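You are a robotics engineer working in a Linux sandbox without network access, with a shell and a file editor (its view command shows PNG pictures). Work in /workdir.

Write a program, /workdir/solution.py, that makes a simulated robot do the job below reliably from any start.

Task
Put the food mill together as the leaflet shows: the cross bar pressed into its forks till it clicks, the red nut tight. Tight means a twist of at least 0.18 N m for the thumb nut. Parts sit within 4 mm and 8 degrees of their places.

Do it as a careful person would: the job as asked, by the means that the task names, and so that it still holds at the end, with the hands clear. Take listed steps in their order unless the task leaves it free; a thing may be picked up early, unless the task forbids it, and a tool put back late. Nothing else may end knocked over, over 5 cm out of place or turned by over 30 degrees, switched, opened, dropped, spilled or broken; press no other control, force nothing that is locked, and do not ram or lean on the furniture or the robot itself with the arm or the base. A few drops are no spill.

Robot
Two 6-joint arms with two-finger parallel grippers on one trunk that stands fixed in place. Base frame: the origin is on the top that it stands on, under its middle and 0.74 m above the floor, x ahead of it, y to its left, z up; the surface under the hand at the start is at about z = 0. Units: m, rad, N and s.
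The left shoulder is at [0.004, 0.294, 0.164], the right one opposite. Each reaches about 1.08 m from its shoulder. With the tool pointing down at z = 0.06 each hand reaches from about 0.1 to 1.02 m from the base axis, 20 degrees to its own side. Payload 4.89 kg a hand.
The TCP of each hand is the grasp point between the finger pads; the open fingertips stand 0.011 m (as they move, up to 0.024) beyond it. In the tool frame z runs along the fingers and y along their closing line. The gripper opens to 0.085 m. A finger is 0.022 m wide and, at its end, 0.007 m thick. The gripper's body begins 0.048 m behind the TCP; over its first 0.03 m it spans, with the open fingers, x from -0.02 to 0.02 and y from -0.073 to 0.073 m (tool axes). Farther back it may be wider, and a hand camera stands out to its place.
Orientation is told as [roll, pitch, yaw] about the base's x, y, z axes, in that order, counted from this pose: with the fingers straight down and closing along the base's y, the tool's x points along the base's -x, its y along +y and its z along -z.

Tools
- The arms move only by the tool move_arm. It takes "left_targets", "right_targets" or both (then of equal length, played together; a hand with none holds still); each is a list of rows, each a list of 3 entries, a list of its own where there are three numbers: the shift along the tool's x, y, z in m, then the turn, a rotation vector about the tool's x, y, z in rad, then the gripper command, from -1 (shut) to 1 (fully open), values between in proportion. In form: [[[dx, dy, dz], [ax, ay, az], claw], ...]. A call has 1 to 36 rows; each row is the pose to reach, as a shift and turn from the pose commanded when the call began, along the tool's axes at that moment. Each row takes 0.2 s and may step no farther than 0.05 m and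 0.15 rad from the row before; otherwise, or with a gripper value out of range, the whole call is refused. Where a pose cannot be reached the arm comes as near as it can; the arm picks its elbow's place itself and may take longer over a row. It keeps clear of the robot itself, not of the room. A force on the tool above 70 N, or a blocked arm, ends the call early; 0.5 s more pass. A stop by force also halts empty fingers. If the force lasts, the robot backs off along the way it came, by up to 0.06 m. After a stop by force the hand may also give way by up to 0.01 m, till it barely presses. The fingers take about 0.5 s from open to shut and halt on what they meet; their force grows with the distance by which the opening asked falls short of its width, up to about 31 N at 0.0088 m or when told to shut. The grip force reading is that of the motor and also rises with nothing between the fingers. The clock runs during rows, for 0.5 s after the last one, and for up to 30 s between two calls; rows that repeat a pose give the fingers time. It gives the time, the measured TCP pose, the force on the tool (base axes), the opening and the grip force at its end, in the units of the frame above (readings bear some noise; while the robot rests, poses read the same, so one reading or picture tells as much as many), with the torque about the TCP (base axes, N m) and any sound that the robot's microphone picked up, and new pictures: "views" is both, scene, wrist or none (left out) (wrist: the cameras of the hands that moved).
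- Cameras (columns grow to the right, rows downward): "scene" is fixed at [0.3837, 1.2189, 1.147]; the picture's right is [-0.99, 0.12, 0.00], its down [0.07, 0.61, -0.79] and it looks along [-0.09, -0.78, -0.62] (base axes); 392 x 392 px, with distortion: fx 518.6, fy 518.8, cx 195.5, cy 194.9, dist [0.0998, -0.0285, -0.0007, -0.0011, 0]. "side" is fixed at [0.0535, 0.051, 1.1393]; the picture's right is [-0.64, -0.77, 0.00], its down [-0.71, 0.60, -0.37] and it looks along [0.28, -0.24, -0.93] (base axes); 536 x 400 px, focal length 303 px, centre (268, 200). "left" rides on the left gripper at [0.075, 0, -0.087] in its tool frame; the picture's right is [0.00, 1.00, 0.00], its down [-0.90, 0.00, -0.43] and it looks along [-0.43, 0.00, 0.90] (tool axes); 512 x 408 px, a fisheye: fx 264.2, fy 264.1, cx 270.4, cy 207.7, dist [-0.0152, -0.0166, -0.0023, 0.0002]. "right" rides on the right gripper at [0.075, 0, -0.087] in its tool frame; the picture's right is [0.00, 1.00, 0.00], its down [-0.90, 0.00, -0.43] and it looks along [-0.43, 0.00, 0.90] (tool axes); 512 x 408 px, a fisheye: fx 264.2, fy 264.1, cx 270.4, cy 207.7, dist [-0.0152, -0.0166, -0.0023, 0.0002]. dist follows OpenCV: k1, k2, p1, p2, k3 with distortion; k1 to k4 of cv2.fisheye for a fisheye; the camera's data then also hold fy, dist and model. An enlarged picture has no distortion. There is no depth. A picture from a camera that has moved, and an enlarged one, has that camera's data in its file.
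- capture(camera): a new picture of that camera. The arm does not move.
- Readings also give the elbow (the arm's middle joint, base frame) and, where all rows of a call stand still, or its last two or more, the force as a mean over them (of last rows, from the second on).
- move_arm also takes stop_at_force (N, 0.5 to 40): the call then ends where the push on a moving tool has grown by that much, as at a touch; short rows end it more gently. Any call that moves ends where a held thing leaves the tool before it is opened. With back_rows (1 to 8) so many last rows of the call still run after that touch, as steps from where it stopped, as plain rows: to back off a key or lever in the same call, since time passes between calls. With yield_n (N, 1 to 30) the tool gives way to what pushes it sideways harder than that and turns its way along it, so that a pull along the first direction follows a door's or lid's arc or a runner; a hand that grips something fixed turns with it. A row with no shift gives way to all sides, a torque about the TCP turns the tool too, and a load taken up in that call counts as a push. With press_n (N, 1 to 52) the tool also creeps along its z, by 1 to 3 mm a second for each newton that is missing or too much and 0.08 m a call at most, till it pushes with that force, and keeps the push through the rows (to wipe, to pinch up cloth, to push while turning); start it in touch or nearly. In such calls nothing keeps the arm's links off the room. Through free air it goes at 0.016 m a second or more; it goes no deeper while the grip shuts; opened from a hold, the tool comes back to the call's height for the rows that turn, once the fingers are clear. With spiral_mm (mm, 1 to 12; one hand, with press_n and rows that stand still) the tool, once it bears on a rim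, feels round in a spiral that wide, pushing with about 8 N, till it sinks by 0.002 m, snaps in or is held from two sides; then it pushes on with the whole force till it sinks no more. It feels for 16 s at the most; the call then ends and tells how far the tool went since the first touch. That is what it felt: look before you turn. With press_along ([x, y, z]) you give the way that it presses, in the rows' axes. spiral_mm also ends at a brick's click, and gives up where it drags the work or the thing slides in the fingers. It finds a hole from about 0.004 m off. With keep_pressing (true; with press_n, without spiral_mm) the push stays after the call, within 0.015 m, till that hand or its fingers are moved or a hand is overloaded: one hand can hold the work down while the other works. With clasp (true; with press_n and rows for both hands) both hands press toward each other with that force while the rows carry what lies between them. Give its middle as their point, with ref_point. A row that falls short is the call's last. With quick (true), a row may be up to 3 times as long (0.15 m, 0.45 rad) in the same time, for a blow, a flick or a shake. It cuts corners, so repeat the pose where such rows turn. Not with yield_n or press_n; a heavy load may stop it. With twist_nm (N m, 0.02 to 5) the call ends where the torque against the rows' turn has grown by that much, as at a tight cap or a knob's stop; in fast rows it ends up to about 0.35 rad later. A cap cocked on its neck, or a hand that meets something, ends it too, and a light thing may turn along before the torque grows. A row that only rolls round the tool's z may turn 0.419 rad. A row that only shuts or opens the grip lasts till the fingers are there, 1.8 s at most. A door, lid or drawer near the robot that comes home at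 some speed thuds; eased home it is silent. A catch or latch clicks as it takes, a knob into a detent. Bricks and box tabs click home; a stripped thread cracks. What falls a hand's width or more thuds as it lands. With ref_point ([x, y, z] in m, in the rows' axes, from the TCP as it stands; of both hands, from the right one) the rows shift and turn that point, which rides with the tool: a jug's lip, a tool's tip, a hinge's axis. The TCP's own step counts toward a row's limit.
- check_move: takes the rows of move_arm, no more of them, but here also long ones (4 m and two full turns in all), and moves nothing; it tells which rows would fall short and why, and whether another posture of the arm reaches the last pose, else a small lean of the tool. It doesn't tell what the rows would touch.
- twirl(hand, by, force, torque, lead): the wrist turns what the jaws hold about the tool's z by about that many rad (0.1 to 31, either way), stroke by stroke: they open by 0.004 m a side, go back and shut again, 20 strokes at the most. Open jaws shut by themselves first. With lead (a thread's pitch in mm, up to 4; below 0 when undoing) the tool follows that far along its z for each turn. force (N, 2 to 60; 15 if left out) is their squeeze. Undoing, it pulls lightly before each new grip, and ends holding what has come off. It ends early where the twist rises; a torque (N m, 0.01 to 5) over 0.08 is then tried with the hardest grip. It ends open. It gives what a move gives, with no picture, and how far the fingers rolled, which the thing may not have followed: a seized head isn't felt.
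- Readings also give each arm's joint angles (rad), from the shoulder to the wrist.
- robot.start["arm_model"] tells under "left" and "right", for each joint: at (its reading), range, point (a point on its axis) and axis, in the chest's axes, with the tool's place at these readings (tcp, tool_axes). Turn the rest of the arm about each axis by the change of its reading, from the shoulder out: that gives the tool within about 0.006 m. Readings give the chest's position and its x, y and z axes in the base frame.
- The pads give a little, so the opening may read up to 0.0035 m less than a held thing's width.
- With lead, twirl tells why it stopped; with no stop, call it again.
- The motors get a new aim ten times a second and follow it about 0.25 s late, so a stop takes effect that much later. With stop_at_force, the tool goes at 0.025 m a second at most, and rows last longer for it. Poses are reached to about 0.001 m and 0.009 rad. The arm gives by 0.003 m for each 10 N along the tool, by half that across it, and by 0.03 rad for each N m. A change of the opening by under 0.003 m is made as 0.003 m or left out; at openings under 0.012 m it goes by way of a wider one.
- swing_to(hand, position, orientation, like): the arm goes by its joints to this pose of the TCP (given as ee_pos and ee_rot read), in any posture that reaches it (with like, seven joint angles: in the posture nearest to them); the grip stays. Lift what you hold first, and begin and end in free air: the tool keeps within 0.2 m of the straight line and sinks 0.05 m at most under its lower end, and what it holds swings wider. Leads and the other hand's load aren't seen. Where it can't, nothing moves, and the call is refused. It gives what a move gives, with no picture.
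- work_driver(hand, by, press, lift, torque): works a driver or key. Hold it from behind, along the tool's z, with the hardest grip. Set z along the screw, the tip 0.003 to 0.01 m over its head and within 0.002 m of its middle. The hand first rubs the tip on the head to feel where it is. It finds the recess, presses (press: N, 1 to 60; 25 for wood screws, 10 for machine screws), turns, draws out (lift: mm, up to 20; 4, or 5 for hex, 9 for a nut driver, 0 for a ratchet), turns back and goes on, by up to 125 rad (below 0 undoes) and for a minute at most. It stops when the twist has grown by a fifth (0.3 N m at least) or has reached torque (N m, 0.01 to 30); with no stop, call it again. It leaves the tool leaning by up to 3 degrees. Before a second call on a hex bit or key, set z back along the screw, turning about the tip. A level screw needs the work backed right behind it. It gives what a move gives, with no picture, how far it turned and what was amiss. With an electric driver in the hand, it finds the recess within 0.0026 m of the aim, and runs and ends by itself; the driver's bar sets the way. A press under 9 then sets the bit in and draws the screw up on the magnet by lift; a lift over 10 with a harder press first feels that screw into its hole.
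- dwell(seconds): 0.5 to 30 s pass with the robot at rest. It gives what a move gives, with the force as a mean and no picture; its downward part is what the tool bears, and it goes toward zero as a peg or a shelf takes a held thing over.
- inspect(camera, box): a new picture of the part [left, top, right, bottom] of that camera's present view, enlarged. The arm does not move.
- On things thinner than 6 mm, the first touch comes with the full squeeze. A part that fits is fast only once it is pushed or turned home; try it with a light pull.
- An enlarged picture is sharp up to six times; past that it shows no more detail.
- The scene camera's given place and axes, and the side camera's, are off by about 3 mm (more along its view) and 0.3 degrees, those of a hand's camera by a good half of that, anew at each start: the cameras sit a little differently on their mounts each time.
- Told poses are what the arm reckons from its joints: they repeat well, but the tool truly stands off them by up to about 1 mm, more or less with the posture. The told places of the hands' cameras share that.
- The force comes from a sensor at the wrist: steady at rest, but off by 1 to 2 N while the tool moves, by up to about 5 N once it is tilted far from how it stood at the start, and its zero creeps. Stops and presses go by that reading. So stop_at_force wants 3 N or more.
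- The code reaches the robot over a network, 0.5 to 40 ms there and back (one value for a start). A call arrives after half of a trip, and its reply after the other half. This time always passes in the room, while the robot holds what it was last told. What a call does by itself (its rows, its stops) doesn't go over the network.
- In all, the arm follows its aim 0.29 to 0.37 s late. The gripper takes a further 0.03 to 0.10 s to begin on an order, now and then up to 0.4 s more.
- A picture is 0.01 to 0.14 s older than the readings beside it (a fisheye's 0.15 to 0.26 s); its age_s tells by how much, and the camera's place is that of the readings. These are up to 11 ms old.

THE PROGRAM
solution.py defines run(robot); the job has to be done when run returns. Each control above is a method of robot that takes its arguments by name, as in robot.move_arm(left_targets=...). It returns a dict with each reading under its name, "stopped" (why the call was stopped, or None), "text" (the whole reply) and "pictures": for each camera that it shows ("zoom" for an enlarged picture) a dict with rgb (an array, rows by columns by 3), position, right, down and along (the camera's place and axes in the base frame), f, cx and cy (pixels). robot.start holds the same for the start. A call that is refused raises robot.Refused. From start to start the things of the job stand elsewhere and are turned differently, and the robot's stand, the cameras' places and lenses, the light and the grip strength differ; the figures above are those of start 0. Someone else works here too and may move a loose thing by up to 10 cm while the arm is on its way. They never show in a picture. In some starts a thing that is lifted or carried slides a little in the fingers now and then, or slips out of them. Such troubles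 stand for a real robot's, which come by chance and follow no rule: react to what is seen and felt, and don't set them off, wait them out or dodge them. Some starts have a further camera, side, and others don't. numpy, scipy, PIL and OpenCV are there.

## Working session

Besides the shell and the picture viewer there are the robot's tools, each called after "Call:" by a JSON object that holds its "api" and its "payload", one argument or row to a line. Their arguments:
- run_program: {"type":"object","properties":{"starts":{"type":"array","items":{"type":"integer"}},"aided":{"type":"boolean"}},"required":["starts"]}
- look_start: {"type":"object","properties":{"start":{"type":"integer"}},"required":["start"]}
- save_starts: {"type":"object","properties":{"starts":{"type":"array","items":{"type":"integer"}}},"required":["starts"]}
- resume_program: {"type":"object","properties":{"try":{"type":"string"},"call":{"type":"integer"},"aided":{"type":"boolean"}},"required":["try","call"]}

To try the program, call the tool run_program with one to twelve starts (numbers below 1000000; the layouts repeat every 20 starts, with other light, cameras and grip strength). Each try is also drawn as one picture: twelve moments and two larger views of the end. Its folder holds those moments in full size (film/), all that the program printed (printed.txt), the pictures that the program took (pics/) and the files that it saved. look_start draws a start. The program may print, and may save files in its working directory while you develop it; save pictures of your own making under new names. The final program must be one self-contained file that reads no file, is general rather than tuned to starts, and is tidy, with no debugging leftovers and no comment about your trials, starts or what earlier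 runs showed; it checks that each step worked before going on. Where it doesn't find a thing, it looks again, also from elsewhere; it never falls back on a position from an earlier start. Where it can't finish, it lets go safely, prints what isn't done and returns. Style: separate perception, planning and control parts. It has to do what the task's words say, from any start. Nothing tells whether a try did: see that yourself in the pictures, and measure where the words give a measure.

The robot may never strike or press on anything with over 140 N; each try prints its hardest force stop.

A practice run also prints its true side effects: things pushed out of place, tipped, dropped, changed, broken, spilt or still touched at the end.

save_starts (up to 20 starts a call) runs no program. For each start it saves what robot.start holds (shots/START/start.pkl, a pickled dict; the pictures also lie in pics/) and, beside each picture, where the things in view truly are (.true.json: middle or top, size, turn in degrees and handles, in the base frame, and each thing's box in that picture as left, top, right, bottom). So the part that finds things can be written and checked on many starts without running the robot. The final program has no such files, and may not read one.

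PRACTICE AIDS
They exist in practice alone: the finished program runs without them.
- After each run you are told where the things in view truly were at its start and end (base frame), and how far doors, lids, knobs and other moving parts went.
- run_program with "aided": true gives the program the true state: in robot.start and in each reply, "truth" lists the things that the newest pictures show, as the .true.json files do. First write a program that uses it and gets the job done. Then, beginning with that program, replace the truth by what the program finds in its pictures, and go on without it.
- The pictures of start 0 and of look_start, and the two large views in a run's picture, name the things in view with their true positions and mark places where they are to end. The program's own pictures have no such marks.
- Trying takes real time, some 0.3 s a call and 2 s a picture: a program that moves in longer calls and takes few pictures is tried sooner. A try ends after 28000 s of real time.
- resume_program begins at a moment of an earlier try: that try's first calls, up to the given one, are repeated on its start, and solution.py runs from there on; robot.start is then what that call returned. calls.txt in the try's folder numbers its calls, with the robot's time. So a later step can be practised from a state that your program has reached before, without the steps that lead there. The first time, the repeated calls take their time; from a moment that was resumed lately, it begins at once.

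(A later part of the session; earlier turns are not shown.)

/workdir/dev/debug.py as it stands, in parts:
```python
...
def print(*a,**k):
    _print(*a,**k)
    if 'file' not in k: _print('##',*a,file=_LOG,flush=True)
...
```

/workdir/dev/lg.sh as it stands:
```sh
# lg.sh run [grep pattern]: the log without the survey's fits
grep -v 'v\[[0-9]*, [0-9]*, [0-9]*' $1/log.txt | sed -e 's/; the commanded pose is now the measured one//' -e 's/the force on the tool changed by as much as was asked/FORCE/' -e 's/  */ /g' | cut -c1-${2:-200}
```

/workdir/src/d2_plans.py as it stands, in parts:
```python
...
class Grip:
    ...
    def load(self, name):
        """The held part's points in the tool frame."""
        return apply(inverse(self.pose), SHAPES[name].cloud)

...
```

View /workdir/runs/035_start83/film.png

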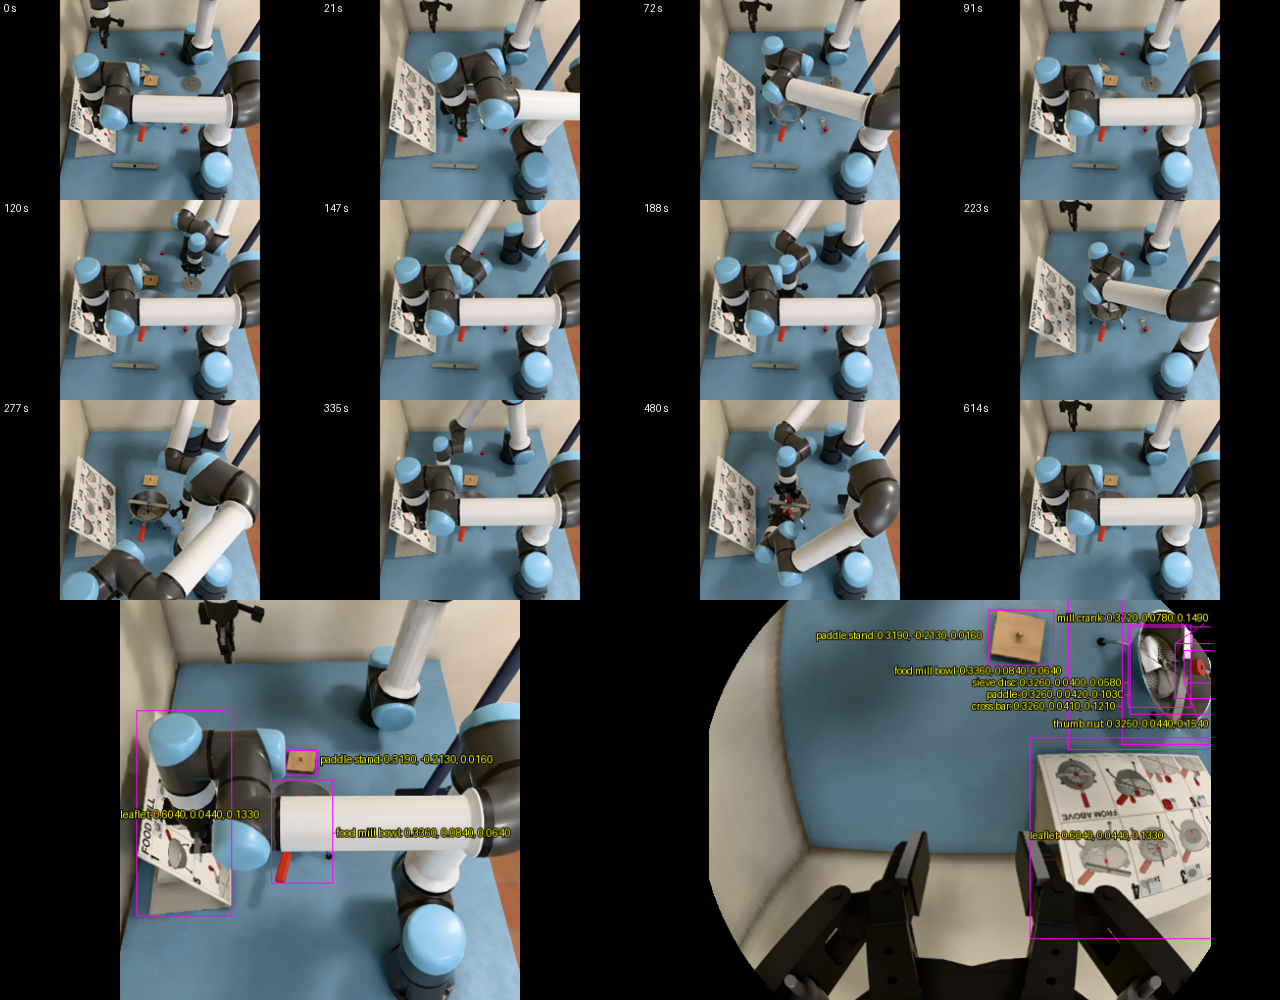

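```bash
cd /workdir; cat > dev/offs.py <<'E'
import numpy as np
# start, bowl x y yaw, disc, paddle, crank x y yaw, bar, nut   (mm, degrees)
D=[(73,428,1,-12,417,-42,418,-41,421,-5,-5,418,-42,418,-40),
(74,310,13,-13,299,-30,299,-29,307,6,-13,300,-30,299,-28),
(76,376,-78,2,378,-120,379,-122,402,-150,-139,378,-122,379,-123),
(77,433,-140,1,433,-183,434,-185,458,-212,-138,433,-184,435,-186),
(79,398,-79,-5,395,-124,394,-123,373,-92,33,394,-123,392,-121),
(80,364,-23,-3,361,-67,362,-66,365,-30,-5,362,-67,362,-65),
(81,398,158,3,398,115,399,114,406,78,-170,400,114,400,112),
(82,302,-134,-92,257,-131,258,-131,289,-150,-122,258,-132,259,-132),
(83,336,84,-13,326,40,326,42,322,78,5,326,41,325,44),
(84,424,41,-11,415,-1,416,-2,440,-31,-141,416,-2,418,-4),
(92,425,182,-168,416,225,416,224,429,191,-159,416,225,416,223)]
np.set_printoptions(precision=1,suppress=True)
for r in D:
    a=np.radians(r[3]); R=np.array([[np.cos(a),np.sin(a)],[-np.sin(a),np.cos(a)]])
    loc=lambda p:R@(np.array(p)-r[1:3])
    bar=loc(r[11:13]); c=np.radians(r[10]); out=np.array([-np.sin(c),np.cos(c)])
    print(r[0],'bar in bowl frame',bar,'| rel. bar: disc',loc(r[4:6])-bar,'nut',loc(r[13:15])-bar,'nut along crank %.1f'%((np.array(r[13:15])-r[11:13])@out))
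E
python dev/offs.py; grep -l -i "place" start0/pics/*.json; python -c "
import json;print(json.load(open('/workdir/start0/pics/000_side.json')).keys())"; ls shots 2>/dev/null | head -3; ls shots/0/pics 2>/dev/null; python - <<'E'
import json,glob
f=sorted(glob.glob('/workdir/shots/*/pics/*scene*.true.json'))
if f: print(open(f[0]).read()[:1800])
E
```

```text
73 bar in bowl frame [ -0.8 -44.1] | rel. bar: disc [-1.  -0.2] nut [-0.4  2. ] nut along crank 2.0
74 bar in bowl frame [ -0.1 -44.1] | rel. bar: disc [-1.  -0.2] nut [-1.4  1.7] nut along crank 1.7
76 bar in bowl frame [  0.5 -44. ] | rel. bar: disc [0.1 2. ] nut [ 1. -1.] nut along crank 1.4
77 bar in bowl frame [ -0.8 -44. ] | rel. bar: disc [0. 1.] nut [ 2. -2.] nut along crank 2.8
79 bar in bowl frame [ -0.1 -44.2] | rel. bar: disc [ 1.1 -0.9] nut [-2.2  1.8] nut along crank 2.8
80 bar in bowl frame [  0.3 -44. ] | rel. bar: disc [-1.  -0.1] nut [-0.1  2. ] nut along crank 2.0
81 bar in bowl frame [ -0.3 -44. ] | rel. bar: disc [-1.9  1.1] nut [-0.1 -2. ] nut along crank 2.0
82 bar in bowl frame [ -0.5 -44. ] | rel. bar: disc [-1. -1.] nut [-0.  1.] nut along crank 0.8
83 bar in bowl frame [ -0.1 -44.1] | rel. bar: disc [ 0.2 -1. ] nut [-1.6  2.7] nut along crank 3.1
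84 bar in bowl frame [  0.4 -43.7] | rel. bar: disc [-1.2  0.8] nut [ 2.3 -1.6] nut along crank 2.8
92 bar in bowl frame [ -0.1 -43.9] | rel. bar: disc [0. 0.] nut [0.4 2. ] nut along crank 1.9
dict_keys(['position', 'right', 'down', 'along', 'f', 'cx', 'cy', 'age_s'])
0
1
10
000_left.json
000_left.png
000_left.true.json
000_right.json
000_right.png
000_right.true.json
000_scene.json
000_scene.png
000_scene.true.json
000_side.json
000_side.png
000_side.true.json
{"time_s": 0.0, "things": [{"name": "food mill bowl", "centre": [0.364, -0.022, 0.064], "size": [0.218, 0.312, 0.128], "yaw": -3.0, "tilt": 0, "foot_top_z": [0.0, 0.128], "box": [120, 183, 190, 250]}, {"name": "sieve disc", "centre": [0.112, -0.265, 0.014], "size": [0.122, 0.122, 0.027], "yaw": -116.0, "tilt": 0, "foot_top_z": [0.0, 0.027], "box": [205, 176, 239, 197]}, {"name": "paddle", "centre": [0.359, -0.376, 0.056], "size": [0.112, 0.11, 0.112], "yaw": 4.0, "tilt": 0, "foot_top_z": [0.0, 0.112], "box": [137, 155, 167, 180]}, {"name": "mill crank", "centre": [0.349, 0.205, 0.02], "size": [0.024, 0.092, 0.04], "yaw": -127.0, "tilt": 0, "foot_top_z": [0.0, 0.04], "box": [152, 275, 182, 299]}, {"name": "cross bar", "centre": [0.172, 0.007, 0.005], "size": [0.207, 0.02, 0.01], "yaw": 89.0, "tilt": 0, "foot_top_z": [0.0, 0.01], "box": [210, 216, 224, 262]}, {"name": "thumb nut", "centre": [0.172, -0.458, 0.008], "size": [0.027, 0.027, 0.016], "yaw": -19.0, "tilt": 0, "foot_top_z": [0.0, 0.016]}, {"name": "leaflet", "centre": [0.628, -0.069, 0.133], "size": [0.42, 0.193, 0.265], "yaw": -100.0, "tilt": 0, "foot_top_z": [0.0, 0.265], "box": [18, 145, 116, 285]}]}
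```

Call:
{"api": "run_program", "payload": {
  "starts": [85,86,87,88,89,90,91,93,94,95,96,97]
}}

```text
start 85: the program ran to its end; ended at 749 s after 266 calls; force stops 0; side effects: none; picture: runs/036_start85/film.png
truly, at the start (base frame, m): food mill bowl middle [0.369, 0.075, 0.064], turned -124.0 degrees; sieve disc middle [0.205, -0.225, 0.014], turned 20.0 degrees; paddle middle [0.427, -0.338, 0.056], turned 3.0 degrees; mill crank middle [0.428, 0.373, 0.02], turned 156.0 degrees; cross bar middle [0.102, 0.053, 0.005], turned -95.0 degrees; thumb nut middle [0.325, -0.2, 0.008], turned -96.0 degrees; paddle stand middle [0.435, -0.2, 0.016], turned -90.0 degrees; leaflet middle [0.674, 0.02, 0.133], turned -90.0 degrees
truly, at the end (base frame, m): food mill bowl middle [0.369, 0.075, 0.064], turned -124.0 degrees; sieve disc middle [0.332, 0.101, 0.058], turned -27.0 degrees; paddle middle [0.333, 0.1, 0.103], turned 140.0 degrees; mill crank middle [0.364, 0.079, 0.149], turned -125.0 degrees; cross bar middle [0.333, 0.1, 0.121], turned -124.0 degrees; thumb nut middle [0.335, 0.099, 0.154], turned 35.0 degrees; paddle stand middle [0.434, -0.2, 0.016], turned -90.0 degrees; leaflet middle [0.675, 0.021, 0.133], turned -90.0 degrees
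Done: find the parts.
Done: fit the disc.
Trying again: the paddle has moved.
Trying again: something slipped out of the right hand.
Done: fit the paddle.
Done: fit the bar.
Done: click the bar home.
Trying again: something slipped out of the left hand.
Done: fit the crank.
Done: fit the nut.
Done: tighten the nut.

start 86: the program ran to its end; ended at 534 s after 183 calls; force stops 0; side effects: none; picture: runs/036_start86/film.png
truly, at the start (base frame, m): food mill bowl middle [0.328, 0.164, 0.064], turned 3.0 degrees; sieve disc middle [0.13, -0.239, 0.014], turned 120.0 degrees; paddle middle [0.358, -0.323, 0.056], turned -29.0 degrees; mill crank middle [0.268, -0.085, 0.02], turned -145.0 degrees; cross bar middle [0.103, 0.136, 0.005], turned 104.0 degrees; thumb nut middle [0.081, -0.105, 0.008], turned -95.0 degrees; leaflet middle [0.574, 0.02, 0.133], turned -90.0 degrees; paddle stand middle [0.325, -0.227, 0.016], turned -84.0 degrees
truly, at the end (base frame, m): food mill bowl middle [0.328, 0.164, 0.064], turned 3.0 degrees; sieve disc middle [0.33, 0.119, 0.058], turned -165.0 degrees; paddle middle [0.33, 0.12, 0.103], turned 87.0 degrees; mill crank middle [0.328, 0.156, 0.15], turned 3.0 degrees; cross bar middle [0.331, 0.12, 0.121], turned -177.0 degrees; thumb nut middle [0.33, 0.121, 0.154], turned -51.0 degrees; paddle stand middle [0.325, -0.227, 0.016], turned -84.0 degrees; leaflet middle [0.574, 0.02, 0.133], turned -90.0 degrees
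Done: find the parts.
Done: fit the disc.
Done: fit the paddle.
Done: fit the bar.
Done: click the bar home.
Done: fit the crank.
Done: fit the nut.
Done: tighten the nut.

start 87: the program ran to its end; ended at 667 s after 227 calls; force stops 0; side effects: none; picture: runs/036_start87/film.png
truly, at the start (base frame, m): food mill bowl middle [0.25, 0.126, 0.064], turned -92.0 degrees; sieve disc middle [0.313, -0.118, 0.014], turned 101.0 degrees; paddle middle [0.471, -0.288, 0.056], turned 55.0 degrees; mill crank middle [0.522, 0.31, 0.02], turned 177.0 degrees; cross bar middle [0.3, 0.364, 0.005], turned 178.0 degrees; thumb nut middle [0.214, -0.252, 0.008], turned 23.0 degrees; leaflet middle [0.67, 0.098, 0.133], turned -87.0 degrees; paddle stand middle [0.485, -0.15, 0.016], turned -90.0 degrees
truly, at the end (base frame, m): food mill bowl middle [0.25, 0.126, 0.064], turned -92.0 degrees; sieve disc middle [0.205, 0.129, 0.058], turned -160.0 degrees; paddle middle [0.206, 0.129, 0.103], turned -92.0 degrees; mill crank middle [0.242, 0.131, 0.149], turned -86.0 degrees; cross bar middle [0.206, 0.128, 0.121], turned 88.0 degrees; thumb nut middle [0.208, 0.128, 0.154], turned 97.0 degrees; paddle stand middle [0.485, -0.15, 0.016], turned -90.0 degrees; leaflet middle [0.67, 0.098, 0.133], turned -87.0 degrees
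Done: find the parts.
Done: fit the disc.
Done: fit the paddle.
Done: fit the bar.
Done: click the bar home.
Trying again: something slipped out of the left hand.
Done: fit the crank.
Done: fit the nut.
Trying again: the right arm didn't get through: it fell short.
Done: tighten the nut.

start 88: the program ran to its end; ended at 630 s after 200 calls; force stops 0; side effects: none; picture: runs/036_start88/film.png
truly, at the start (base frame, m): food mill bowl middle [0.37, 0.036, 0.064], turned 16.0 degrees; sieve disc middle [0.085, -0.152, 0.014], turned 52.0 degrees; paddle middle [0.491, -0.333, 0.056], turned -35.0 degrees; mill crank middle [0.368, 0.266, 0.02], turned 90.0 degrees; cross bar middle [0.152, 0.114, 0.005], turned 65.0 degrees; thumb nut middle [0.227, -0.359, 0.008], turned -157.0 degrees; paddle stand middle [0.455, -0.258, 0.016], turned -87.0 degrees; leaflet middle [0.653, 0.01, 0.133], turned -92.0 degrees
truly, at the end (base frame, m): food mill bowl middle [0.37, 0.036, 0.064], turned 16.0 degrees; sieve disc middle [0.381, -0.007, 0.058], turned -16.0 degrees; paddle middle [0.381, -0.006, 0.103], turned -101.0 degrees; mill crank middle [0.384, 0.03, 0.149], turned -5.0 degrees; cross bar middle [0.382, -0.007, 0.121], turned 16.0 degrees; thumb nut middle [0.381, -0.005, 0.154], turned 48.0 degrees; paddle stand middle [0.455, -0.258, 0.016], turned -87.0 degrees; leaflet middle [0.653, 0.01, 0.133], turned -92.0 degrees
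Done: find the parts.
Done: fit the disc.
Done: fit the paddle.
Done: fit the bar.
Done: click the bar home.
Done: fit the crank.
Done: fit the nut.
Done: tighten the nut.

start 89: the program ran to its end; ended at 1603 s after 686 calls; force stops 0; side effects: none; picture: runs/036_start89/film.png
truly, at the start (base frame, m): food mill bowl middle [0.433, -0.154, 0.064], turned -4.0 degrees; sieve disc middle [0.19, -0.533, 0.014], turned -18.0 degrees; paddle middle [0.455, -0.543, 0.056], turned -82.0 degrees; mill crank middle [0.228, -0.17, 0.02], turned -27.0 degrees; cross bar middle [0.16, 0.114, 0.005], turned -59.0 degrees; thumb nut middle [0.441, -0.593, 0.008], turned 149.0 degrees; paddle stand middle [0.485, -0.4, 0.016], turned -90.0 degrees; leaflet middle [0.679, -0.258, 0.133], turned -90.0 degrees
truly, at the end (base frame, m): food mill bowl middle [0.433, -0.156, 0.064], turned -5.0 degrees; sieve disc middle [0.601, 0.171, 0.014], turned 151.0 degrees; paddle middle [0.427, -0.202, 0.098], turned 138.0 degrees; mill crank middle [0.455, -0.168, 0.14], turned -41.0 degrees; cross bar middle [0.428, -0.199, 0.121], turned 175.0 degrees; thumb nut middle [0.388, -0.171, 0.054], turned 147.0 degrees; leaflet middle [0.679, -0.258, 0.133], turned -90.0 degrees; paddle stand middle [0.485, -0.4, 0.016], turned -90.0 degrees
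Done: find the parts.
Trying again: something slipped out of the right hand.
Done: fit the disc.
Trying again: the disc doesn't show where it was fitted.
Done: fit the paddle.
Trying again: the fingers met something on the way to the bar.
Trying again: the bar has moved.
Trying again: something slipped out of the right hand.
Done: fit the bar.
Done: click the bar home.
Trying again: the crank doesn't go in.
Done: fit the crank.
Trying again: the paddle doesn't show where it was fitted.
Trying again: the paddle doesn't show where it was fitted.
Trying again: the paddle doesn't show where it was fitted.
Trying again: the paddle doesn't show where it was fitted.
Trying again: the paddle doesn't show where it was fitted.
Trying again: the paddle doesn't show where it was fitted.
Trying again: the nut doesn't sit right.
Stopping: the nut is nowhere to be seen. Not done: fit the nut; tighten the nut.

start 90: the program ran to its end; ended at 644 s after 218 calls; force stops 0; side effects: none; picture: runs/036_start90/film.png
truly, at the start (base frame, m): food mill bowl middle [0.403, -0.084, 0.064], turned 138.0 degrees; sieve disc middle [0.27, -0.439, 0.014], turned -115.0 degrees; paddle middle [0.455, -0.518, 0.056], turned -107.0 degrees; mill crank middle [0.465, 0.174, 0.02], turned -84.0 degrees; cross bar middle [0.261, 0.199, 0.005], turned -4.0 degrees; thumb nut middle [0.385, -0.335, 0.008], turned -4.0 degrees; paddle stand middle [0.485, -0.35, 0.016], turned -90.0 degrees; leaflet middle [0.708, -0.134, 0.133], turned -89.0 degrees
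truly, at the end (base frame, m): food mill bowl middle [0.403, -0.084, 0.064], turned 138.0 degrees; sieve disc middle [0.433, -0.052, 0.058], turned -147.0 degrees; paddle middle [0.433, -0.052, 0.103], turned 109.0 degrees; mill crank middle [0.4, -0.067, 0.15], turned 114.0 degrees; cross bar middle [0.432, -0.051, 0.121], turned -42.0 degrees; thumb nut middle [0.432, -0.052, 0.154], turned -172.0 degrees; paddle stand middle [0.485, -0.35, 0.016], turned -90.0 degrees; leaflet middle [0.708, -0.134, 0.133], turned -89.0 degrees
Done: find the parts.
Done: fit the disc.
Done: fit the paddle.
Trying again: something slipped out of the right hand.
Done: fit the bar.
Done: click the bar home.
Done: fit the crank.
Done: fit the nut.
Done: tighten the nut.

start 91: the program ran to its end; ended at 559 s after 188 calls; force stops 0; side effects: none; picture: runs/036_start91/film.png
truly, at the start (base frame, m): food mill bowl middle [0.418, 0.163, 0.064], turned -12.0 degrees; sieve disc middle [0.251, -0.245, 0.014], turned 8.0 degrees; paddle middle [0.458, -0.25, 0.056], turned -15.0 degrees; mill crank middle [0.24, 0.381, 0.02], turned 107.0 degrees; cross bar middle [0.167, 0.086, 0.005], turned -134.0 degrees; thumb nut middle [0.365, -0.057, 0.008], turned -83.0 degrees; leaflet middle [0.692, 0.133, 0.133], turned -86.0 degrees; paddle stand middle [0.435, -0.152, 0.016], turned -103.0 degrees
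truly, at the end (base frame, m): food mill bowl middle [0.417, 0.162, 0.064], turned -13.0 degrees; sieve disc middle [0.406, 0.118, 0.058], turned 54.0 degrees; paddle middle [0.406, 0.12, 0.103], turned -20.0 degrees; mill crank middle [0.416, 0.155, 0.149], turned -15.0 degrees; cross bar middle [0.407, 0.119, 0.121], turned -13.0 degrees; thumb nut middle [0.407, 0.121, 0.154], turned 147.0 degrees; leaflet middle [0.692, 0.133, 0.133], turned -86.0 degrees; paddle stand middle [0.435, -0.152, 0.016], turned -103.0 degrees
Done: find the parts.
Done: fit the disc.
Done: fit the paddle.
Done: fit the bar.
Done: click the bar home.
Done: fit the crank.
Done: fit the nut.
Done: tighten the nut.

start 93: the program ran to its end; ended at 1025 s after 397 calls; force stops 0; side effects: none; picture: runs/036_start93/film.png
truly, at the start (base frame, m): food mill bowl middle [0.428, 0.001, 0.064], turned -12.0 degrees; sieve disc middle [0.285, -0.335, 0.014], turned -65.0 degrees; paddle middle [0.496, -0.389, 0.056], turned -42.0 degrees; mill crank middle [0.581, 0.278, 0.02], turned -10.0 degrees; cross bar middle [0.166, 0.167, 0.005], turned -148.0 degrees; thumb nut middle [0.237, -0.114, 0.008], turned 89.0 degrees; leaflet middle [0.695, -0.056, 0.133], turned -91.0 degrees; paddle stand middle [0.485, -0.25, 0.016], turned -90.0 degrees
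truly, at the end (base frame, m): food mill bowl middle [0.427, -0.001, 0.064], turned -13.0 degrees; sieve disc middle [0.418, -0.044, 0.058], turned -59.0 degrees; paddle middle [0.417, -0.043, 0.103], turned 118.0 degrees; mill crank middle [0.397, -0.013, 0.149], turned 34.0 degrees; cross bar middle [0.417, -0.044, 0.121], turned -13.0 degrees; thumb nut middle [0.416, -0.042, 0.154], turned 110.0 degrees; paddle stand middle [0.485, -0.25, 0.016], turned -90.0 degrees; leaflet middle [0.695, -0.056, 0.133], turned -91.0 degrees
Done: find the parts.
Trying again: something slipped out of the left hand.
Trying again: the disc is gone from its place.
Done: fit the disc.
Done: fit the paddle.
Trying again: something slipped out of the right hand.
Done: fit the bar.
The bar doesn't catch this way up; turning it over.
Done: fit the bar.
Done: click the bar home.
Done: fit the crank.
Done: fit the nut.
Done: tighten the nut.

start 94: the program ran to its end; ended at 799 s after 280 calls; force stops 0; side effects: none; picture: runs/036_start94/film.png
truly, at the start (base frame, m): food mill bowl middle [0.31, 0.013, 0.064], turned -13.0 degrees; sieve disc middle [0.239, -0.311, 0.014], turned -148.0 degrees; paddle middle [0.421, -0.24, 0.07], turned 0.0 degrees; mill crank middle [0.457, 0.309, 0.02], turned 102.0 degrees; cross bar middle [0.097, 0.267, 0.005], turned 28.0 degrees; thumb nut middle [0.411, -0.443, 0.008], turned -154.0 degrees; leaflet middle [0.599, -0.055, 0.133], turned -90.0 degrees; paddle stand middle [0.397, -0.23, 0.016], turned -68.0 degrees
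truly, at the end (base frame, m): food mill bowl middle [0.31, 0.013, 0.064], turned -13.0 degrees; sieve disc middle [0.299, -0.03, 0.058], turned -70.0 degrees; paddle middle [0.3, -0.029, 0.103], turned -19.0 degrees; mill crank middle [0.308, 0.005, 0.15], turned -14.0 degrees; cross bar middle [0.3, -0.03, 0.121], turned -13.0 degrees; thumb nut middle [0.3, -0.028, 0.154], turned -114.0 degrees; paddle stand middle [0.397, -0.23, 0.016], turned -68.0 degrees; leaflet middle [0.599, -0.055, 0.133], turned -90.0 degrees
Done: find the parts.
Trying again: something slipped out of the left hand.
Done: fit the disc.
Done: fit the paddle.
Trying again: something slipped out of the right hand.
Trying again: something slipped out of the right hand.
Done: fit the bar.
Done: click the bar home.
Done: fit the crank.
Done: fit the nut.
Done: tighten the nut.

start 95: the program ran to its end; ended at 635 s after 208 calls; force stops 0; side effects: none; picture: runs/036_start95/film.png
truly, at the start (base frame, m): food mill bowl middle [0.346, -0.118, 0.064], turned -6.0 degrees; sieve disc middle [0.097, -0.281, 0.014], turned 175.0 degrees; paddle middle [0.391, -0.471, 0.056], turned -48.0 degrees; mill crank middle [0.125, 0.084, 0.02], turned -171.0 degrees; cross bar middle [0.134, 0.223, 0.005], turned -15.0 degrees; thumb nut middle [0.262, -0.385, 0.008], turned 130.0 degrees; leaflet middle [0.602, -0.177, 0.133], turned -93.0 degrees
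truly, at the end (base frame, m): food mill bowl middle [0.345, -0.119, 0.064], turned -7.0 degrees; sieve disc middle [0.342, -0.164, 0.058], turned 30.0 degrees; paddle middle [0.34, -0.162, 0.103], turned -153.0 degrees; mill crank middle [0.32, -0.131, 0.149], turned 33.0 degrees; cross bar middle [0.34, -0.163, 0.121], turned -7.0 degrees; thumb nut middle [0.339, -0.161, 0.154], turned -151.0 degrees; leaflet middle [0.602, -0.177, 0.133], turned -93.0 degrees; paddle stand middle [0.392, -0.37, 0.016], turned -93.0 degrees
Done: find the parts.
Done: fit the disc.
Done: fit the paddle.
Done: fit the bar.
Done: click the bar home.
Done: fit the crank.
Done: fit the nut.
Done: tighten the nut.

start 96: the program ran to its end; ended at 619 s after 208 calls; force stops 0; side effects: none; picture: runs/036_start96/film.png
truly, at the start (base frame, m): food mill bowl middle [0.376, -0.077, 0.064], turned 2.0 degrees; sieve disc middle [0.216, -0.369, 0.014], turned -169.0 degrees; paddle middle [0.467, -0.431, 0.056], turned -83.0 degrees; mill crank middle [0.365, 0.157, 0.02], turned 142.0 degrees; cross bar middle [0.107, -0.014, 0.005], turned -109.0 degrees; thumb nut middle [0.338, -0.44, 0.008], turned -3.0 degrees; leaflet middle [0.724, -0.19, 0.133], turned -90.0 degrees; paddle stand middle [0.485, -0.3, 0.016], turned -90.0 degrees
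truly, at the end (base frame, m): food mill bowl middle [0.376, -0.077, 0.064], turned 2.0 degrees; sieve disc middle [0.378, -0.119, 0.058], turned -167.0 degrees; paddle middle [0.379, -0.121, 0.103], turned 35.0 degrees; mill crank middle [0.403, -0.15, 0.149], turned -139.0 degrees; cross bar middle [0.378, -0.121, 0.121], turned -178.0 degrees; thumb nut middle [0.38, -0.124, 0.154], turned 114.0 degrees; paddle stand middle [0.485, -0.3, 0.016], turned -90.0 degrees; leaflet middle [0.724, -0.19, 0.133], turned -90.0 degrees
Done: find the parts.
Done: fit the disc.
Trying again: the paddle has moved.
Done: fit the paddle.
Done: fit the bar.
Done: click the bar home.
Done: fit the crank.
Done: fit the nut.
Done: tighten the nut.

start 97: the program ran to its end; ended at 1727 s after 517 calls; force stops 0; side effects: none; picture: runs/036_start97/film.png
truly, at the start (base frame, m): food mill bowl middle [0.432, -0.14, 0.064], turned 1.0 degrees; sieve disc middle [0.196, -0.35, 0.014], turned 103.0 degrees; paddle middle [0.555, -0.503, 0.056], turned 111.0 degrees; mill crank middle [0.094, -0.162, 0.02], turned 134.0 degrees; cross bar middle [0.316, 0.209, 0.005], turned 117.0 degrees; thumb nut middle [0.439, -0.566, 0.008], turned -154.0 degrees; leaflet middle [0.688, -0.075, 0.133], turned -93.0 degrees
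truly, at the end (base frame, m): food mill bowl middle [0.427, -0.141, 0.064], turned 4.0 degrees; sieve disc middle [0.43, -0.184, 0.058], turned 139.0 degrees; paddle middle [0.43, -0.186, 0.103], turned 117.0 degrees; mill crank middle [0.451, -0.216, 0.149], turned -147.0 degrees; cross bar middle [0.431, -0.185, 0.121], turned 4.0 degrees; thumb nut middle [0.432, -0.187, 0.154], turned 94.0 degrees; paddle stand middle [0.53, -0.393, 0.016], turned -97.0 degrees; leaflet middle [0.688, -0.075, 0.133], turned -93.0 degrees
Done: find the parts.
Done: fit the disc.
Trying again: something slipped out of the right hand.
Done: fit the paddle.
Done: fit the bar.
Done: click the bar home.
Done: fit the crank.
Trying again: something slipped out of the right hand.
Done: fit the nut.
The nut doesn't catch this way up; turning it over.
Trying again: something slipped out of the right hand.
Trying again: the paddle doesn't show where it was fitted.
Done: fit the nut.
The nut doesn't catch this way up; turning it over.
Trying again: something slipped out of the right hand.
Done: fit the nut.
Done: tighten the nut.
```

```bash
cd /workdir; sh dev/lg.sh runs/036_start89 190 | sed 's/head pan.*//' | awk '/Done: find the parts/{p=1} p' | head -110
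```

```text
## Done: find the parts.
 state1 after c27
> mount disc
 plan disc right move rest [ 0. -0.1] tilt 56 grip [ 9.4 -9.4 28.5] 5.5s
> grasp disc right
c28 t89 move r n3 p=[ 417.4 -220. 231.1] F=[ 0.5 -0.5 0.3] open=24.5 
c29 t94 move r n22 p=[ 245.6 -588.4 75.8] F=[ 1.9 -2.8 -0.6] open=24.5 
 fit58 disc v[9, 10] sup 0.96 p=[ 190.4 -532.4 1.8] r=[-0.1 -0. 0. ] | d p=[0.5 0.5 1.8] r=[-0.1 -0. 0. ]
c32 t96 move r n3 p=[ 246.5 -588.9 74.8] F=[ 1.6 -2.6 -0.6] open=24.5 
c33 t99 move r n9 {'stop_at_force': 5} p=[ 220.4 -561.8 49.3] F=[ 2.1 -3.1 -1.2] open=24.5 
 fit59 disc v[11, 12] sup 0.97 p=[ 190.8 -532.4 1.9] r=[-0. -0.1 -2.4] | d p=[ 0.4 -0. 1.9] r=[-0. -0.1 -2.4]
c36 t101 move r n3 p=[ 218.9 -563.2 50. ] F=[ 1.6 -3.2 -1. ] open=24.5 
c37 t104 move r n9 {'stop_at_force': 5} p=[ 199.6 -542.1 30.2] F=[ 1.5 -3. -0.9] open=24.5 
c38 t106 move r n3 p=[ 199.7 -542.1 30.2] F=[ 2. -3.2 -0.1] open=9.9 
c39 t107 move r n3 p=[ 199.9 -542.2 55.3] F=[ 1.3 -2.9 -2.1] open=9.9 
> set_down
c40 t118 move r n22 p=[ 471.1 -336.9 206.3] F=[ 0.1 -0.9 -3. ] open=9.9 
c41 t122 move r n22 p=[377.6 130.8 272.9] F=[ 0. 1.1 -0.1] open=0.0 heard: thud | stopped in row 20 (right hand): the held thing left the tool
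## Trying again: something slipped out of the right hand.
> recover disc
> free_hands
> survey bowl disc
c42 t127 move r n18 p=[ 487.5 -286. 350.7] F=[ 0.1 0.8 -0.4] open=0.0 
c43 t129 move l n11 p=[280.2 119.9 400.4] F=[-0.2 -1. -0.5] open=85.3 
c45 t134 move l n17 p=[360. 360.2 420.2] F=[ 1. -1.8 0.7] open=85.3 
c47 t138 move l n17 p=[330.4 339.7 420.3] F=[ 0.2 -0.9 -0.6] open=85.3 
c49 t140 move l n8 p=[487.6 285.3 349.8] F=[-0.2 -0.8 0.2] open=85.3 
c50 t142 move r n3 p=[ 487.6 -285.8 350.6] F=[ 0.4 0.7 -0.4] open=85.3 
c51 t145 move r n11 p=[ 280.5 -119.9 398.6] F=[ 0.4 0. -0.5] open=85.3 
c53 t149 move r n17 p=[ 360.7 -359.1 421. ] F=[0.8 0.8 0.6] open=85.3 
c55 t153 move r n17 p=[ 330.1 -340.1 420.2] F=[ 0.5 0.1 -0.4] open=85.3 
> look_into_bowl disc
c57 t172 move r n22 p=[ 414.3 -196.8 248.8] F=[-0.2 0.4 0.3] open=85.3 
c58 t174 move r n4 p=[ 412.1 -179.8 231.6] F=[ 0.2 0. -0.5] open=85.3 
c60 t179 move r n22 p=[ 454.5 -191.2 230.8] F=[-0.3 0.3 -0.2] open=85.3 
c62 t184 move r n22 p=[ 421.7 -216.5 231.2] F=[ 0.2 0.4 -0.6] open=85.3 
c63 t185 move r n4 p=[ 417.6 -218.9 231.1] F=[ 0.7 0.7 -0.2] open=85.3 
## Done: fit the disc.
 state2 after c64
> mount paddle
 plan paddle right fit rest [ 0. -0.1] tilt 0 grip [ 0. 0. 80.] 0.3s
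> grasp paddle right
c65 t204 move r n3 p=[ 417.6 -218.8 231. ] F=[ 0.8 0.6 -0.1] open=26.4 
c66 t209 move r n22 p=[ 471.8 -394.7 216.7] F=[ 0. 0.5 -0.3] open=26.4 
c67 t213 move r n18 p=[ 455.5 -542.5 159.8] F=[-0.2 1.1 -0.1] open=26.4 
 fit100 paddle v[22, 23] sup 0.86 p=[ 455.2 -542.2 0.2] r=[-0.1 0. 97.9] | d p=[-0.2 0. 0.2] r=[-0. 0.1 -1.6]
 fit101 paddle v[22, 23] sup 0.86 p=[ 455.2 -542.3 0.2] r=[-0.2 0.1 97.9] | d p=[-0.2 0. -0.5] r=[-0. 0.2 -1.6]
 fit102 nut v[22] sup 0.77 p=[ 441.8 -592.2 0.1] r=[ 0. 0. -1.] | d p=[ 0. -0.5 0.1] r=[0. 0. 0.1]
 fit103 nut v[22] sup 0.97 p=[ 442.2 -592.4 6.4] r=[ 1.3 1.7 -9.3] | d p=[ 0.4 -0.7 6.5] r=[ 1.3 1.7 -8.3]
c70 t216 move r n3 p=[ 454.9 -541.7 159.9] F=[0.1 0.5 0.1] open=26.4 
c71 t219 move r n9 {'stop_at_force': 5} p=[ 455.1 -541.5 114.9] F=[0.4 0.4 0.4] open=26.4 
 fit104 paddle v[24, 25] sup 0.83 p=[ 455. -542.3 0. ] r=[-0.2 0.1 98. ] | d p=[-0. 0.2 0. ] r=[-0.1 0.2 0. ]
 fit105 paddle v[24, 25] sup 0.83 p=[ 455. -542.4 -0.1] r=[-0.4 0.3 98. ] | d p=[-0.1 0.3 -0.3] r=[-0. 0.4 0.1]
 fit106 nut v[24] sup 0.74 p=[ 441.6 -592.1 0.1] r=[ 0. 0. -0.8] | d p=[-0.1 -0.4 0.1] r=[0. 0. 0.2]
 fit107 nut v[24] sup 0.99 p=[ 441.9 -592.2 6.5] r=[2.5 1.4 9.2] | d p=[ 0.2 -0.6 6.6] r=[ 2.5 1.5 10.2]
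c74 t221 move r n3 p=[ 455.1 -541.5 114.9] F=[0. 0.2 0.3] open=26.4 
c75 t224 move r n8 {'stop_at_force': 5} p=[ 455.1 -542.8 80.3] F=[0. 0.4 0.4] open=26.4 
c76 t225 move r n3 p=[ 455. -542.8 80.3] F=[0.1 1.1 0.3] open=12.4 
c77 t227 move r n3 p=[ 455. -543. 105.7] F=[-0.4 0.2 -1.9] open=12.4 
> insert
> aim
c78 t231 move r n17 p=[ 445.6 -193.2 243.7] F=[ 0.4 0.3 -1.2] open=12.4 
 fit108 paddle v[26, 27] sup 0.83 p=[ 445.9 -192.9 163.7] r=[-0.5 0.3 98.3] | d p=[-0.9 -0.3 -0. ] r=[ 0.2 0.5 -0.2]
 fit109 paddle v[26, 27] sup 0.83 p=[ 445.9 -192.8 163.6] r=[-0.5 0.3 98.3] | d p=[-0.9 -0.3 0.1] r=[ 0.2 0.5 -0.2]
 fit110 bowl v[26] sup 0.82 p=[ 429.9 -197.4 1.6] r=[-0. 0. -4.4] | d p=[ 0. -0.2 0. ] r=[-0. 0. -0.2]
 fit111 disc v[26, 28] sup 0.36 p=[ 428.4 -197.7 47.1] r=[ 1. -3. -52.] | d p=[ 0.4 -0.7 0. ] r=[0. 0. 0.]
## Trying again: the disc doesn't show where it was fitted.
> recover paddle
> free_hands
> set_down
c82 t243 move r n22 p=[338.8 -0.7 114.7] F=[ 0.1 0.7 -1.4] open=12.4 
 fit112 paddle v[29, 30] sup 0.86 p=[340.1 0.2 34.7] r=[0.1 0. 0.2] | d p=[-0.3 1. 0. ] r=[-0.2 0.1 0.2]
 fit113 paddle v[29, 30] sup 0.85 p=[340.1 0.3 34.3] r=[0.2 0.3 0.2] | d p=[-0.6 1. 0.4] r=[-0.3 0.3 0.2]
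c85 t245 move r n3 p=[338.9 -0.5 94.5] F=[-0.1 0.3 -0.7] open=12.4 
c86 t248 move r n10 {'stop_at_force': 4} p=[338.8 -0.1 80.2] F=[ 0.3 -0.4 1.6] open=12.4 
c87 t249 move r n3 p=[338.4 -1. 79.4] F=[ 0.2 -0.1 -0.3] open=26.0 
c88 t251 move r n5 p=[337.3 -0.5 159.5] F=[-0.7 0.6 -0.5] open=26.4 
> survey bowl paddle
c89 t254 move r n14 p=[ 489. -286.4 349.6] F=[-0.1 0.8 -0.2] open=26.0 
c90 t257 move l n11 p=[279.8 120.9 399.9] F=[-0.3 -0.5 -1. ] open=85.3 
c92 t261 move l n17 p=[360.5 359.7 419.9] F=[ 0.4 -1.1 0.2] open=85.3 
c94 t266 move l n17 p=[330.6 340.4 419.8] F=[-0.1 0. -0.4] open=85.3 
c96 t268 move l n8 p=[487.8 285.1 350.4] F=[ 0. 0.4 -0.2] open=85.3 
c97 t270 move r n3 p=[ 489. -286.3 349.4] F=[-0.5 0.8 -0.1] open=84.9 
c98 t272 move r n11 p=[ 279.9 -119.2 399.8] F=[ 0.3 -0.7 -0.5] open=84.9 
c100 t276 move r n17 p=[ 360.2 -360.1 420.1] F=[0.7 0.3 0.2] open=84.9 
c102 t281 move r n17 p=[ 330.4 -339.8 419.8] F=[ 0.2 -0.1 -0.4] open=84.9 
 state3 after c103
> mount paddle
 plan paddle right fit rest [ 0. -0.1] tilt 0 grip [ 0. 0. 80.] 0.5s
> grasp paddle right
c104 t293 move r n3 p=[ 330.4 -339.8 419.7] F=[ 0.7 -0.8 -0.2] open=26.0 
c105 t298 move r n17 p=[339.1 -2.9 160.4] F=[ 0.2 -0.1 -0.3] open=26.0 
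 fit123 paddle v[37, 38] sup 0.88 p=[340.9 0.2 0.3] r=[0.1 0.1 0.2] | d p=[0.3 2.3 0.3] r=[ 0.1 0.1 -1.4]
 fit124 paddle v[37, 38] sup 0.89 p=[340.8 0.2 0.2] r=[0.1 0.3 0.1] | d p=[ 0.2 2.3 -1. ] r=[ 0.1 0.3 -1.5]
 fit125 crank v[37] sup 0.83 p=[ 212.4 -201.5 -0. ] r=[ 0. 0. -26.5] | d p=[ 0.8 -0.4 -0. ] r=[-0. 0. 0.6]
c108 t300 move r n3 p=[341.3 0.8 160.3] F=[-0.5 0. -0.2] open=26.0 
c109 t303 move r n9 {'stop_at_force': 5} p=[341.5 -0.4 115.3] F=[ 0. -0.1 0.2] open=26.0 
 fit126 paddle v[39, 40] sup 0.85 p=[340.9 0. 0.3] r=[0. 0.1 0.3] | d p=[ 0. -0.2 0.3] r=[0. 0.1 0.1]
 fit127 paddle v[39, 40] sup 0.86 p=[340.8 0. 0.2] r=[0. 0.4 0.3] | d p=[-0.1 -0.1 -0. ] r=[-0. 0.3 0.1]
 fit128 crank v[39] sup 0.86 p=[ 212.6 -202.1 -0. ] r=[ -0. -0. -27.1] | d p=[ 1.2 -0.8 -0. ] r=[-0. -0. 0.]
c112 t306 move r n3 p=[341.6 -0.3 115.4] F=[-0.1 -0.1 0.1] open=26.0 
c113 t309 move r n9 {'stop_at_force': 5} p=[340.8 -0.1 80.5] F=[0.1 0.1 0.6] open=26.0 
c114 t310 move r n3 p=[340.7 -0.1 80.5] F=[-0.1 -0.3 0.8] open=12.4 
c115 t311 move r n3 p=[340.7 -0.1 105.2] F=[-0.3 0. -1.2] open=12.4 
> insert
> aim
c116 t316 move r n16 p=[ 411.4 -208.5 244.7] F=[-0.6 0.3 -1.4] open=12.4 
 fit129 paddle v[41, 42] sup 0.87 p=[ 412.3 -208.3 164.6] r=[ 0. 0.2 -52.3] | d p=[-0.6 1. 0.1] r=[-0. 0.3 0.3]
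 fit130 paddle v[41, 42] sup 0.87 p=[ 412.4 -208.3 164.3] r=[ 0.1 0.4 -52.3] | d p=[-0.8 1. 0.4] r=[-0.1 0.5 0.3]
```

```bash
cd /workdir; sh dev/lg.sh runs/036_start93 190 | sed 's/head pan.*//' | awk '/Done: find the parts/{p=1} /Done: fit the disc/{exit} p' | cut -c1-140 | head -120
```

```text
## Done: find the parts.
 state1 after c36
> mount disc
 plan disc left fit rest [ 0. -0.1] tilt 0 grip [ 0. 0. 30.] 1.2s
c37 t114 move r n17 p=[ 488.4 -285.7 351.3] F=[ 0.9 0.3 -1.1] open=85.1 
> grasp disc left
c38 t115 move l n3 p=[488. 285.8 350.6] F=[ 0.3 -0.3 -0.1] open=23.4 
c39 t120 move l n22 p=[ 340. -199.5 238.2] F=[-0.1 0.3 -0.4] open=23.4 
c40 t123 move l n11 p=[ 281.4 -336.9 110. ] F=[0.1 0.4 0. ] open=23.4 
 fit42 disc v[12, 13] sup 0.91 p=[ 284.7 -334.3 -0.2] r=[-0.1 -0.1 1.7] | d p=[ 2.7 2.7 -0.2] r=[-0.1 -0.1 1.5]
c43 t125 move l n3 p=[ 284.7 -334. 110.3] F=[-0.4 0.1 -0.1] open=23.4 
c44 t128 move l n9 {'stop_at_force': 5} p=[ 284.6 -334.2 64.7] F=[0.1 0.3 0.3] open=23.4 
 fit43 disc v[14, 15] sup 0.90 p=[ 284.8 -334.6 -0.1] r=[-0.1 -0. 2. ] | d p=[ 0.1 -0.3 -0.1] r=[-0.1 -0. 0.3]
c47 t130 move l n3 p=[ 284.6 -334.1 64.8] F=[0. 0.1 0.2] open=23.4 
c48 t133 move l n8 {'stop_at_force': 5} p=[ 284.9 -334.7 30. ] F=[0.2 0.3 0.4] open=23.4 
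c49 t134 move l n3 p=[ 284.9 -334.7 30. ] F=[0.3 0. 0.4] open=10.1 
c50 t136 move l n3 p=[ 285.3 -335. 55.1] F=[ 0.5 0.1 -1.7] open=10.1 
> insert
> aim
c51 t140 move l n22 p=[ 283. -298. 131.5] F=[ 0.3 0.3 -0.5] open=0.0 stopped in row 10 (left hand): the held thing left the tool
## Trying again: something slipped out of the left hand.
> recover disc
> free_hands
> survey bowl disc
c52 t142 move l n3 p=[ 282.8 -297.9 131.2] F=[ 0.1 -0.2 -0.5] open=85.1 
c53 t147 move l n20 p=[279.4 119.9 400.3] F=[ 0. -0.4 -0.1] open=85.1 
c55 t151 move l n17 p=[360.3 360.1 419. ] F=[-0.4 -0.1 -0.5] open=85.1 
c57 t155 move l n17 p=[330.4 340.1 420.1] F=[ 0. -0.1 0. ] open=85.1 
c59 t157 move l n8 p=[487.9 287.2 349.9] F=[-0.2 0.2 -0.1] open=85.1 
c60 t160 move r n11 p=[ 280.5 -120.2 400.4] F=[-0.7 -1.5 -1. ] open=85.1 
c62 t164 move r n17 p=[ 360. -359.8 420.2] F=[ 0.1 0.5 -1.4] open=85.1 
c64 t168 move r n17 p=[ 329.9 -339.3 420.3] F=[ 0.3 -0.6 0. ] open=85.1 
 state2 after c65
> mount disc
 plan disc left fit rest [ 0. -0.1] tilt 0 grip [ 0. 0. 30.] 0.2s
c66 t186 move r n8 p=[ 488.3 -286.3 349. ] F=[-0.1 0. -0.3] open=85.1 
> grasp disc left
c67 t188 move l n3 p=[487.7 287.3 349.8] F=[-0.3 0.3 0. ] open=23.4 
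c68 t193 move l n22 p=[ 295. -206.7 220.1] F=[ 0.2 0.3 -0.4] open=23.4 
c69 t196 move l n9 p=[ 284.3 -302.3 110.5] F=[0.6 0.4 0. ] open=23.4 
 fit57 disc v[22, 23] sup 0.92 p=[ 285.3 -301.8 -0.3] r=[-0.1 -0. 0.7] | d p=[ 1.1 1.1 -0.3] r=[-0.1 -0. 0.8]
 fit58 nut v[22] sup 0.80 p=[ 236.3 -115.2 -0.2] r=[-0. 0. 0.6] | d p=[ 0.4 -0.5 -0.2] r=[-0. 0. 0.1]
 fit59 nut v[22] sup 0.82 p=[ 236.7 -113.1 -2.1] r=[-0.5 -0.3 2.4] | d p=[ 0.8 1.7 -2. ] r=[-0.5 -0.3 1.9]
c72 t197 move l n3 p=[ 285.8 -302. 110.8] F=[ 0.1 0. -0.3] open=23.4 
c73 t201 move l n8 {'stop_at_force': 5} p=[ 285.2 -301.8 64.5] F=[ 0.8 0.2 -0.2] open=23.4 
 fit60 disc v[24, 25] sup 0.07 p=[ 287.1 -301.4 0.1] r=[ 0. -0. 0.7] | d p=[1.8 0.4 0.1] r=[ 0. -0. 0.]
 fit61 disc v[24, 25] sup 0.10 p=[ 293.8 -305.7 16. ] r=[ 1. -2.3 1.1] | d p=[ 8.4 -4. 16.3] r=[ 1.1 -2.2 0.4]
 fit62 disc v[24, 25] sup 0.39 p=[ 337. -275.7 0.1] r=[ 0. -0. -0.2] | d p=[ 2. -7.7 0.1] r=[ 0. -0. -0.2]
 fit63 disc v[24, 25] sup 0.91 p=[ 338.9 -279.8 0.1] r=[-0.1 -0.1 7.6] | d p=[ 3.9 -11.8 0.1] r=[-0.1 -0.1 7.6]
 fit64 disc v[24, 25] sup 0.16 p=[ 339. -235.6 0.4] r=[-0. 0. 0.] | d p=[4. 2.4 0.4] r=[-0. 0. 0.]
 fit65 disc v[24, 25] sup 0.11 p=[ 336.8 -235.4 4.1] r=[-2.1 0.7 -0.1] | d p=[1.8 2.6 4.1] r=[-2.1 0.7 -0.1]
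 fit66 nut v[24] sup 0.79 p=[ 236.4 -114.4 -0.1] r=[-0. 0. 0.6] | d p=[ 0.5 0.3 -0.1] r=[-0. 0. 0.1]
 fit67 nut v[24] sup 0.82 p=[ 236.5 -112.5 -1.5] r=[-0.9 0.2 3.2] | d p=[ 0.6 2.2 -1.4] r=[-0.9 0.2 2.8]
## Trying again: the disc is gone from its place.
> recover disc
> free_hands
> survey bowl disc
c76 t204 move l n3 p=[ 285.2 -301.8 64.6] F=[ 0.9 0.2 -0.4] open=85.1 
c77 t209 move l n21 p=[277.3 120.5 399.8] F=[-0.1 -0.3 -0.4] open=85.1 
c79 t213 move l n17 p=[360.7 359.7 419.9] F=[-0.3 -0.4 -0.6] open=85.1 
c81 t217 move l n17 p=[329.7 339.5 419.7] F=[ 0.6 0. -0.5] open=85.1 
c83 t220 move l n8 p=[488.4 286. 351.2] F=[-0.3 0.4 -0.3] open=85.1 
c84 t222 move r n11 p=[ 280.1 -119.9 401.4] F=[-0.3 -0.5 -0.9] open=85.1 
c86 t227 move r n17 p=[ 360.9 -359.3 419. ] F=[0. 0.3 0.3] open=85.1 
c88 t231 move r n17 p=[ 329.6 -340.6 419.5] F=[ 0.1 -1. -0.2] open=85.1 
 state3 after c89
> mount disc
 plan disc left fit rest [-0.5 -0.4] tilt 0 grip [ 0. 0. 30.] 1.3s
c90 t251 move r n7 p=[ 411.7 -441.8 321.5] F=[-0.1 -0.3 -0.6] open=85.1 
> grasp disc left
c91 t253 move l n3 p=[488.3 286. 351.2] F=[-0.1 0.2 -0.4] open=24.1 
c92 t258 move l n22 p=[ 413.8 -206.8 168.2] F=[0.4 0.4 0. ] open=24.1 
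c93 t260 move l n6 p=[ 337.6 -280.8 110.9] F=[ 0.4 0.2 -0.4] open=24.1 
 fit83 disc v[32, 33] sup 0.91 p=[ 339.1 -279.8 0.1] r=[-0.1 -0.1 0.4] | d p=[1.1 0.8 0.1] r=[-0.1 -0.1 0.4]
 fit84 paddle v[32] sup 0.77 p=[ 493.3 -388.9 -0.3] r=[ 0. 0. 140.] | d p=[ 0.7 -0. -0.3] r=[ 0. -0. 0.5]
 fit85 paddle v[32] sup 0.77 p=[ 493.5 -389. -0.5] r=[ 0.1 0.2 139.9] | d p=[ 0.4 -0.1 0.4] r=[ 0.2 -0. 0.5]
c96 t262 move l n3 p=[ 339.7 -279.5 110.8] F=[ 0.1 0.1 -0.5] open=24.1 
c97 t265 move l n8 {'stop_at_force': 5} p=[ 339.5 -280. 65.7] F=[ 0.1 -0.1 0.3] open=24.1 
 fit86 disc v[34, 35] sup 0.90 p=[ 338.8 -279.7 -0.2] r=[-0.1 -0.1 0.5] | d p=[-0.2 0.1 -0.2] r=[-0.1 -0.1 0.1]
 fit87 paddle v[34] sup 0.75 p=[ 492.7 -388.7 -0.5] r=[ 0.1 0. 140.1] | d p=[ 1.2 0.2 -0.5] r=[ 0. -0. 0.6]
 fit88 paddle v[34] sup 0.74 p=[ 493.4 -388.7 -1.1] r=[ 0.7 -0.4 140.5] | d p=[ 0.7 -0.2 -0.2] r=[-0.1 -0.6 1. ]
c100 t267 move l n3 p=[ 338.3 -279.7 64.5] F=[0.3 0. 0.3] open=24.1 
c101 t270 move l n9 {'stop_at_force': 5} p=[ 338.3 -279.8 30.2] F=[ 0.2 -0.1 0.1] open=24.1 
c102 t272 move l n3 p=[ 338.3 -279.7 30.3] F=[0. 0.4 0.9] open=10.1 
c103 t273 move l n3 p=[ 338.6 -279.7 55.5] F=[ 0.3 0.4 -1.4] open=10.1 
> insert
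> aim
c104 t278 move l n15 p=[431.5 -18.6 190.1] F=[ 0. -0.1 -1.1] open=10.1 
 fit89 disc v[36, 37] sup 0.83 p=[430.6 -18.2 159.9] r=[ 0.2 -0.2 47.2] | d p=[-0.6 0.8 0.2] r=[ 0.1 -0.1 0. ]
 fit90 disc v[36, 37] sup 0.84 p=[430.5 -18.2 159.6] r=[ 0.4 -0. 47.1] | d p=[-0.6 0.8 0.6] r=[-0. -0.3 0.1]
 fit91 bowl v[36] sup 0.79 p=[417.7 -41.8 -0.3] r=[ -0.1 0.1 -12.6] | d p=[ 0.5 1.1 -0.2] r=[-0. -0. -0.1]
c107 t280 move l n3 p=[418.8 -42. 175.4] F=[ 0.1 0.6 -1.3] open=10.1 
c108 t286 move l n21 {'stop_at_force': 4} p=[418.9 -42. 74. ] F=[0. 0.5 1.6] open=10.1 
c109 t288 move l n3 p=[418.7 -42. 73.3] F=[0.4 0.1 0.2] open=24.1 
c110 t289 move l n5 p=[418.8 -42.1 153. ] F=[ 0.4 0.4 -0.9] open=24.1 
> sits disc left
 fit92 bowl v[38] sup 0.87 p=[417.9 -41.9 -0.3] r=[ -0.1 0. -12.6] | d p=[ 0.2 -0. 0. ] r=[ 0. -0. -0.]
 fit93 disc v[38, 39] sup 0.83 p=[417.9 -41.5 43.9] r=[-0. -0.1 47.5] | d p=[ 0.4 0.1 -0.1] r=[-0.1 -0. -0. ]
 fit94 disc v[38, 39] sup 0.87 p=[418.2 -43.6 45.7] r=[ 1.2 -0.3 47.5] | d p=[-1. -1.6 1.7] r=[ 0.9 -0.7 -0. ]
```

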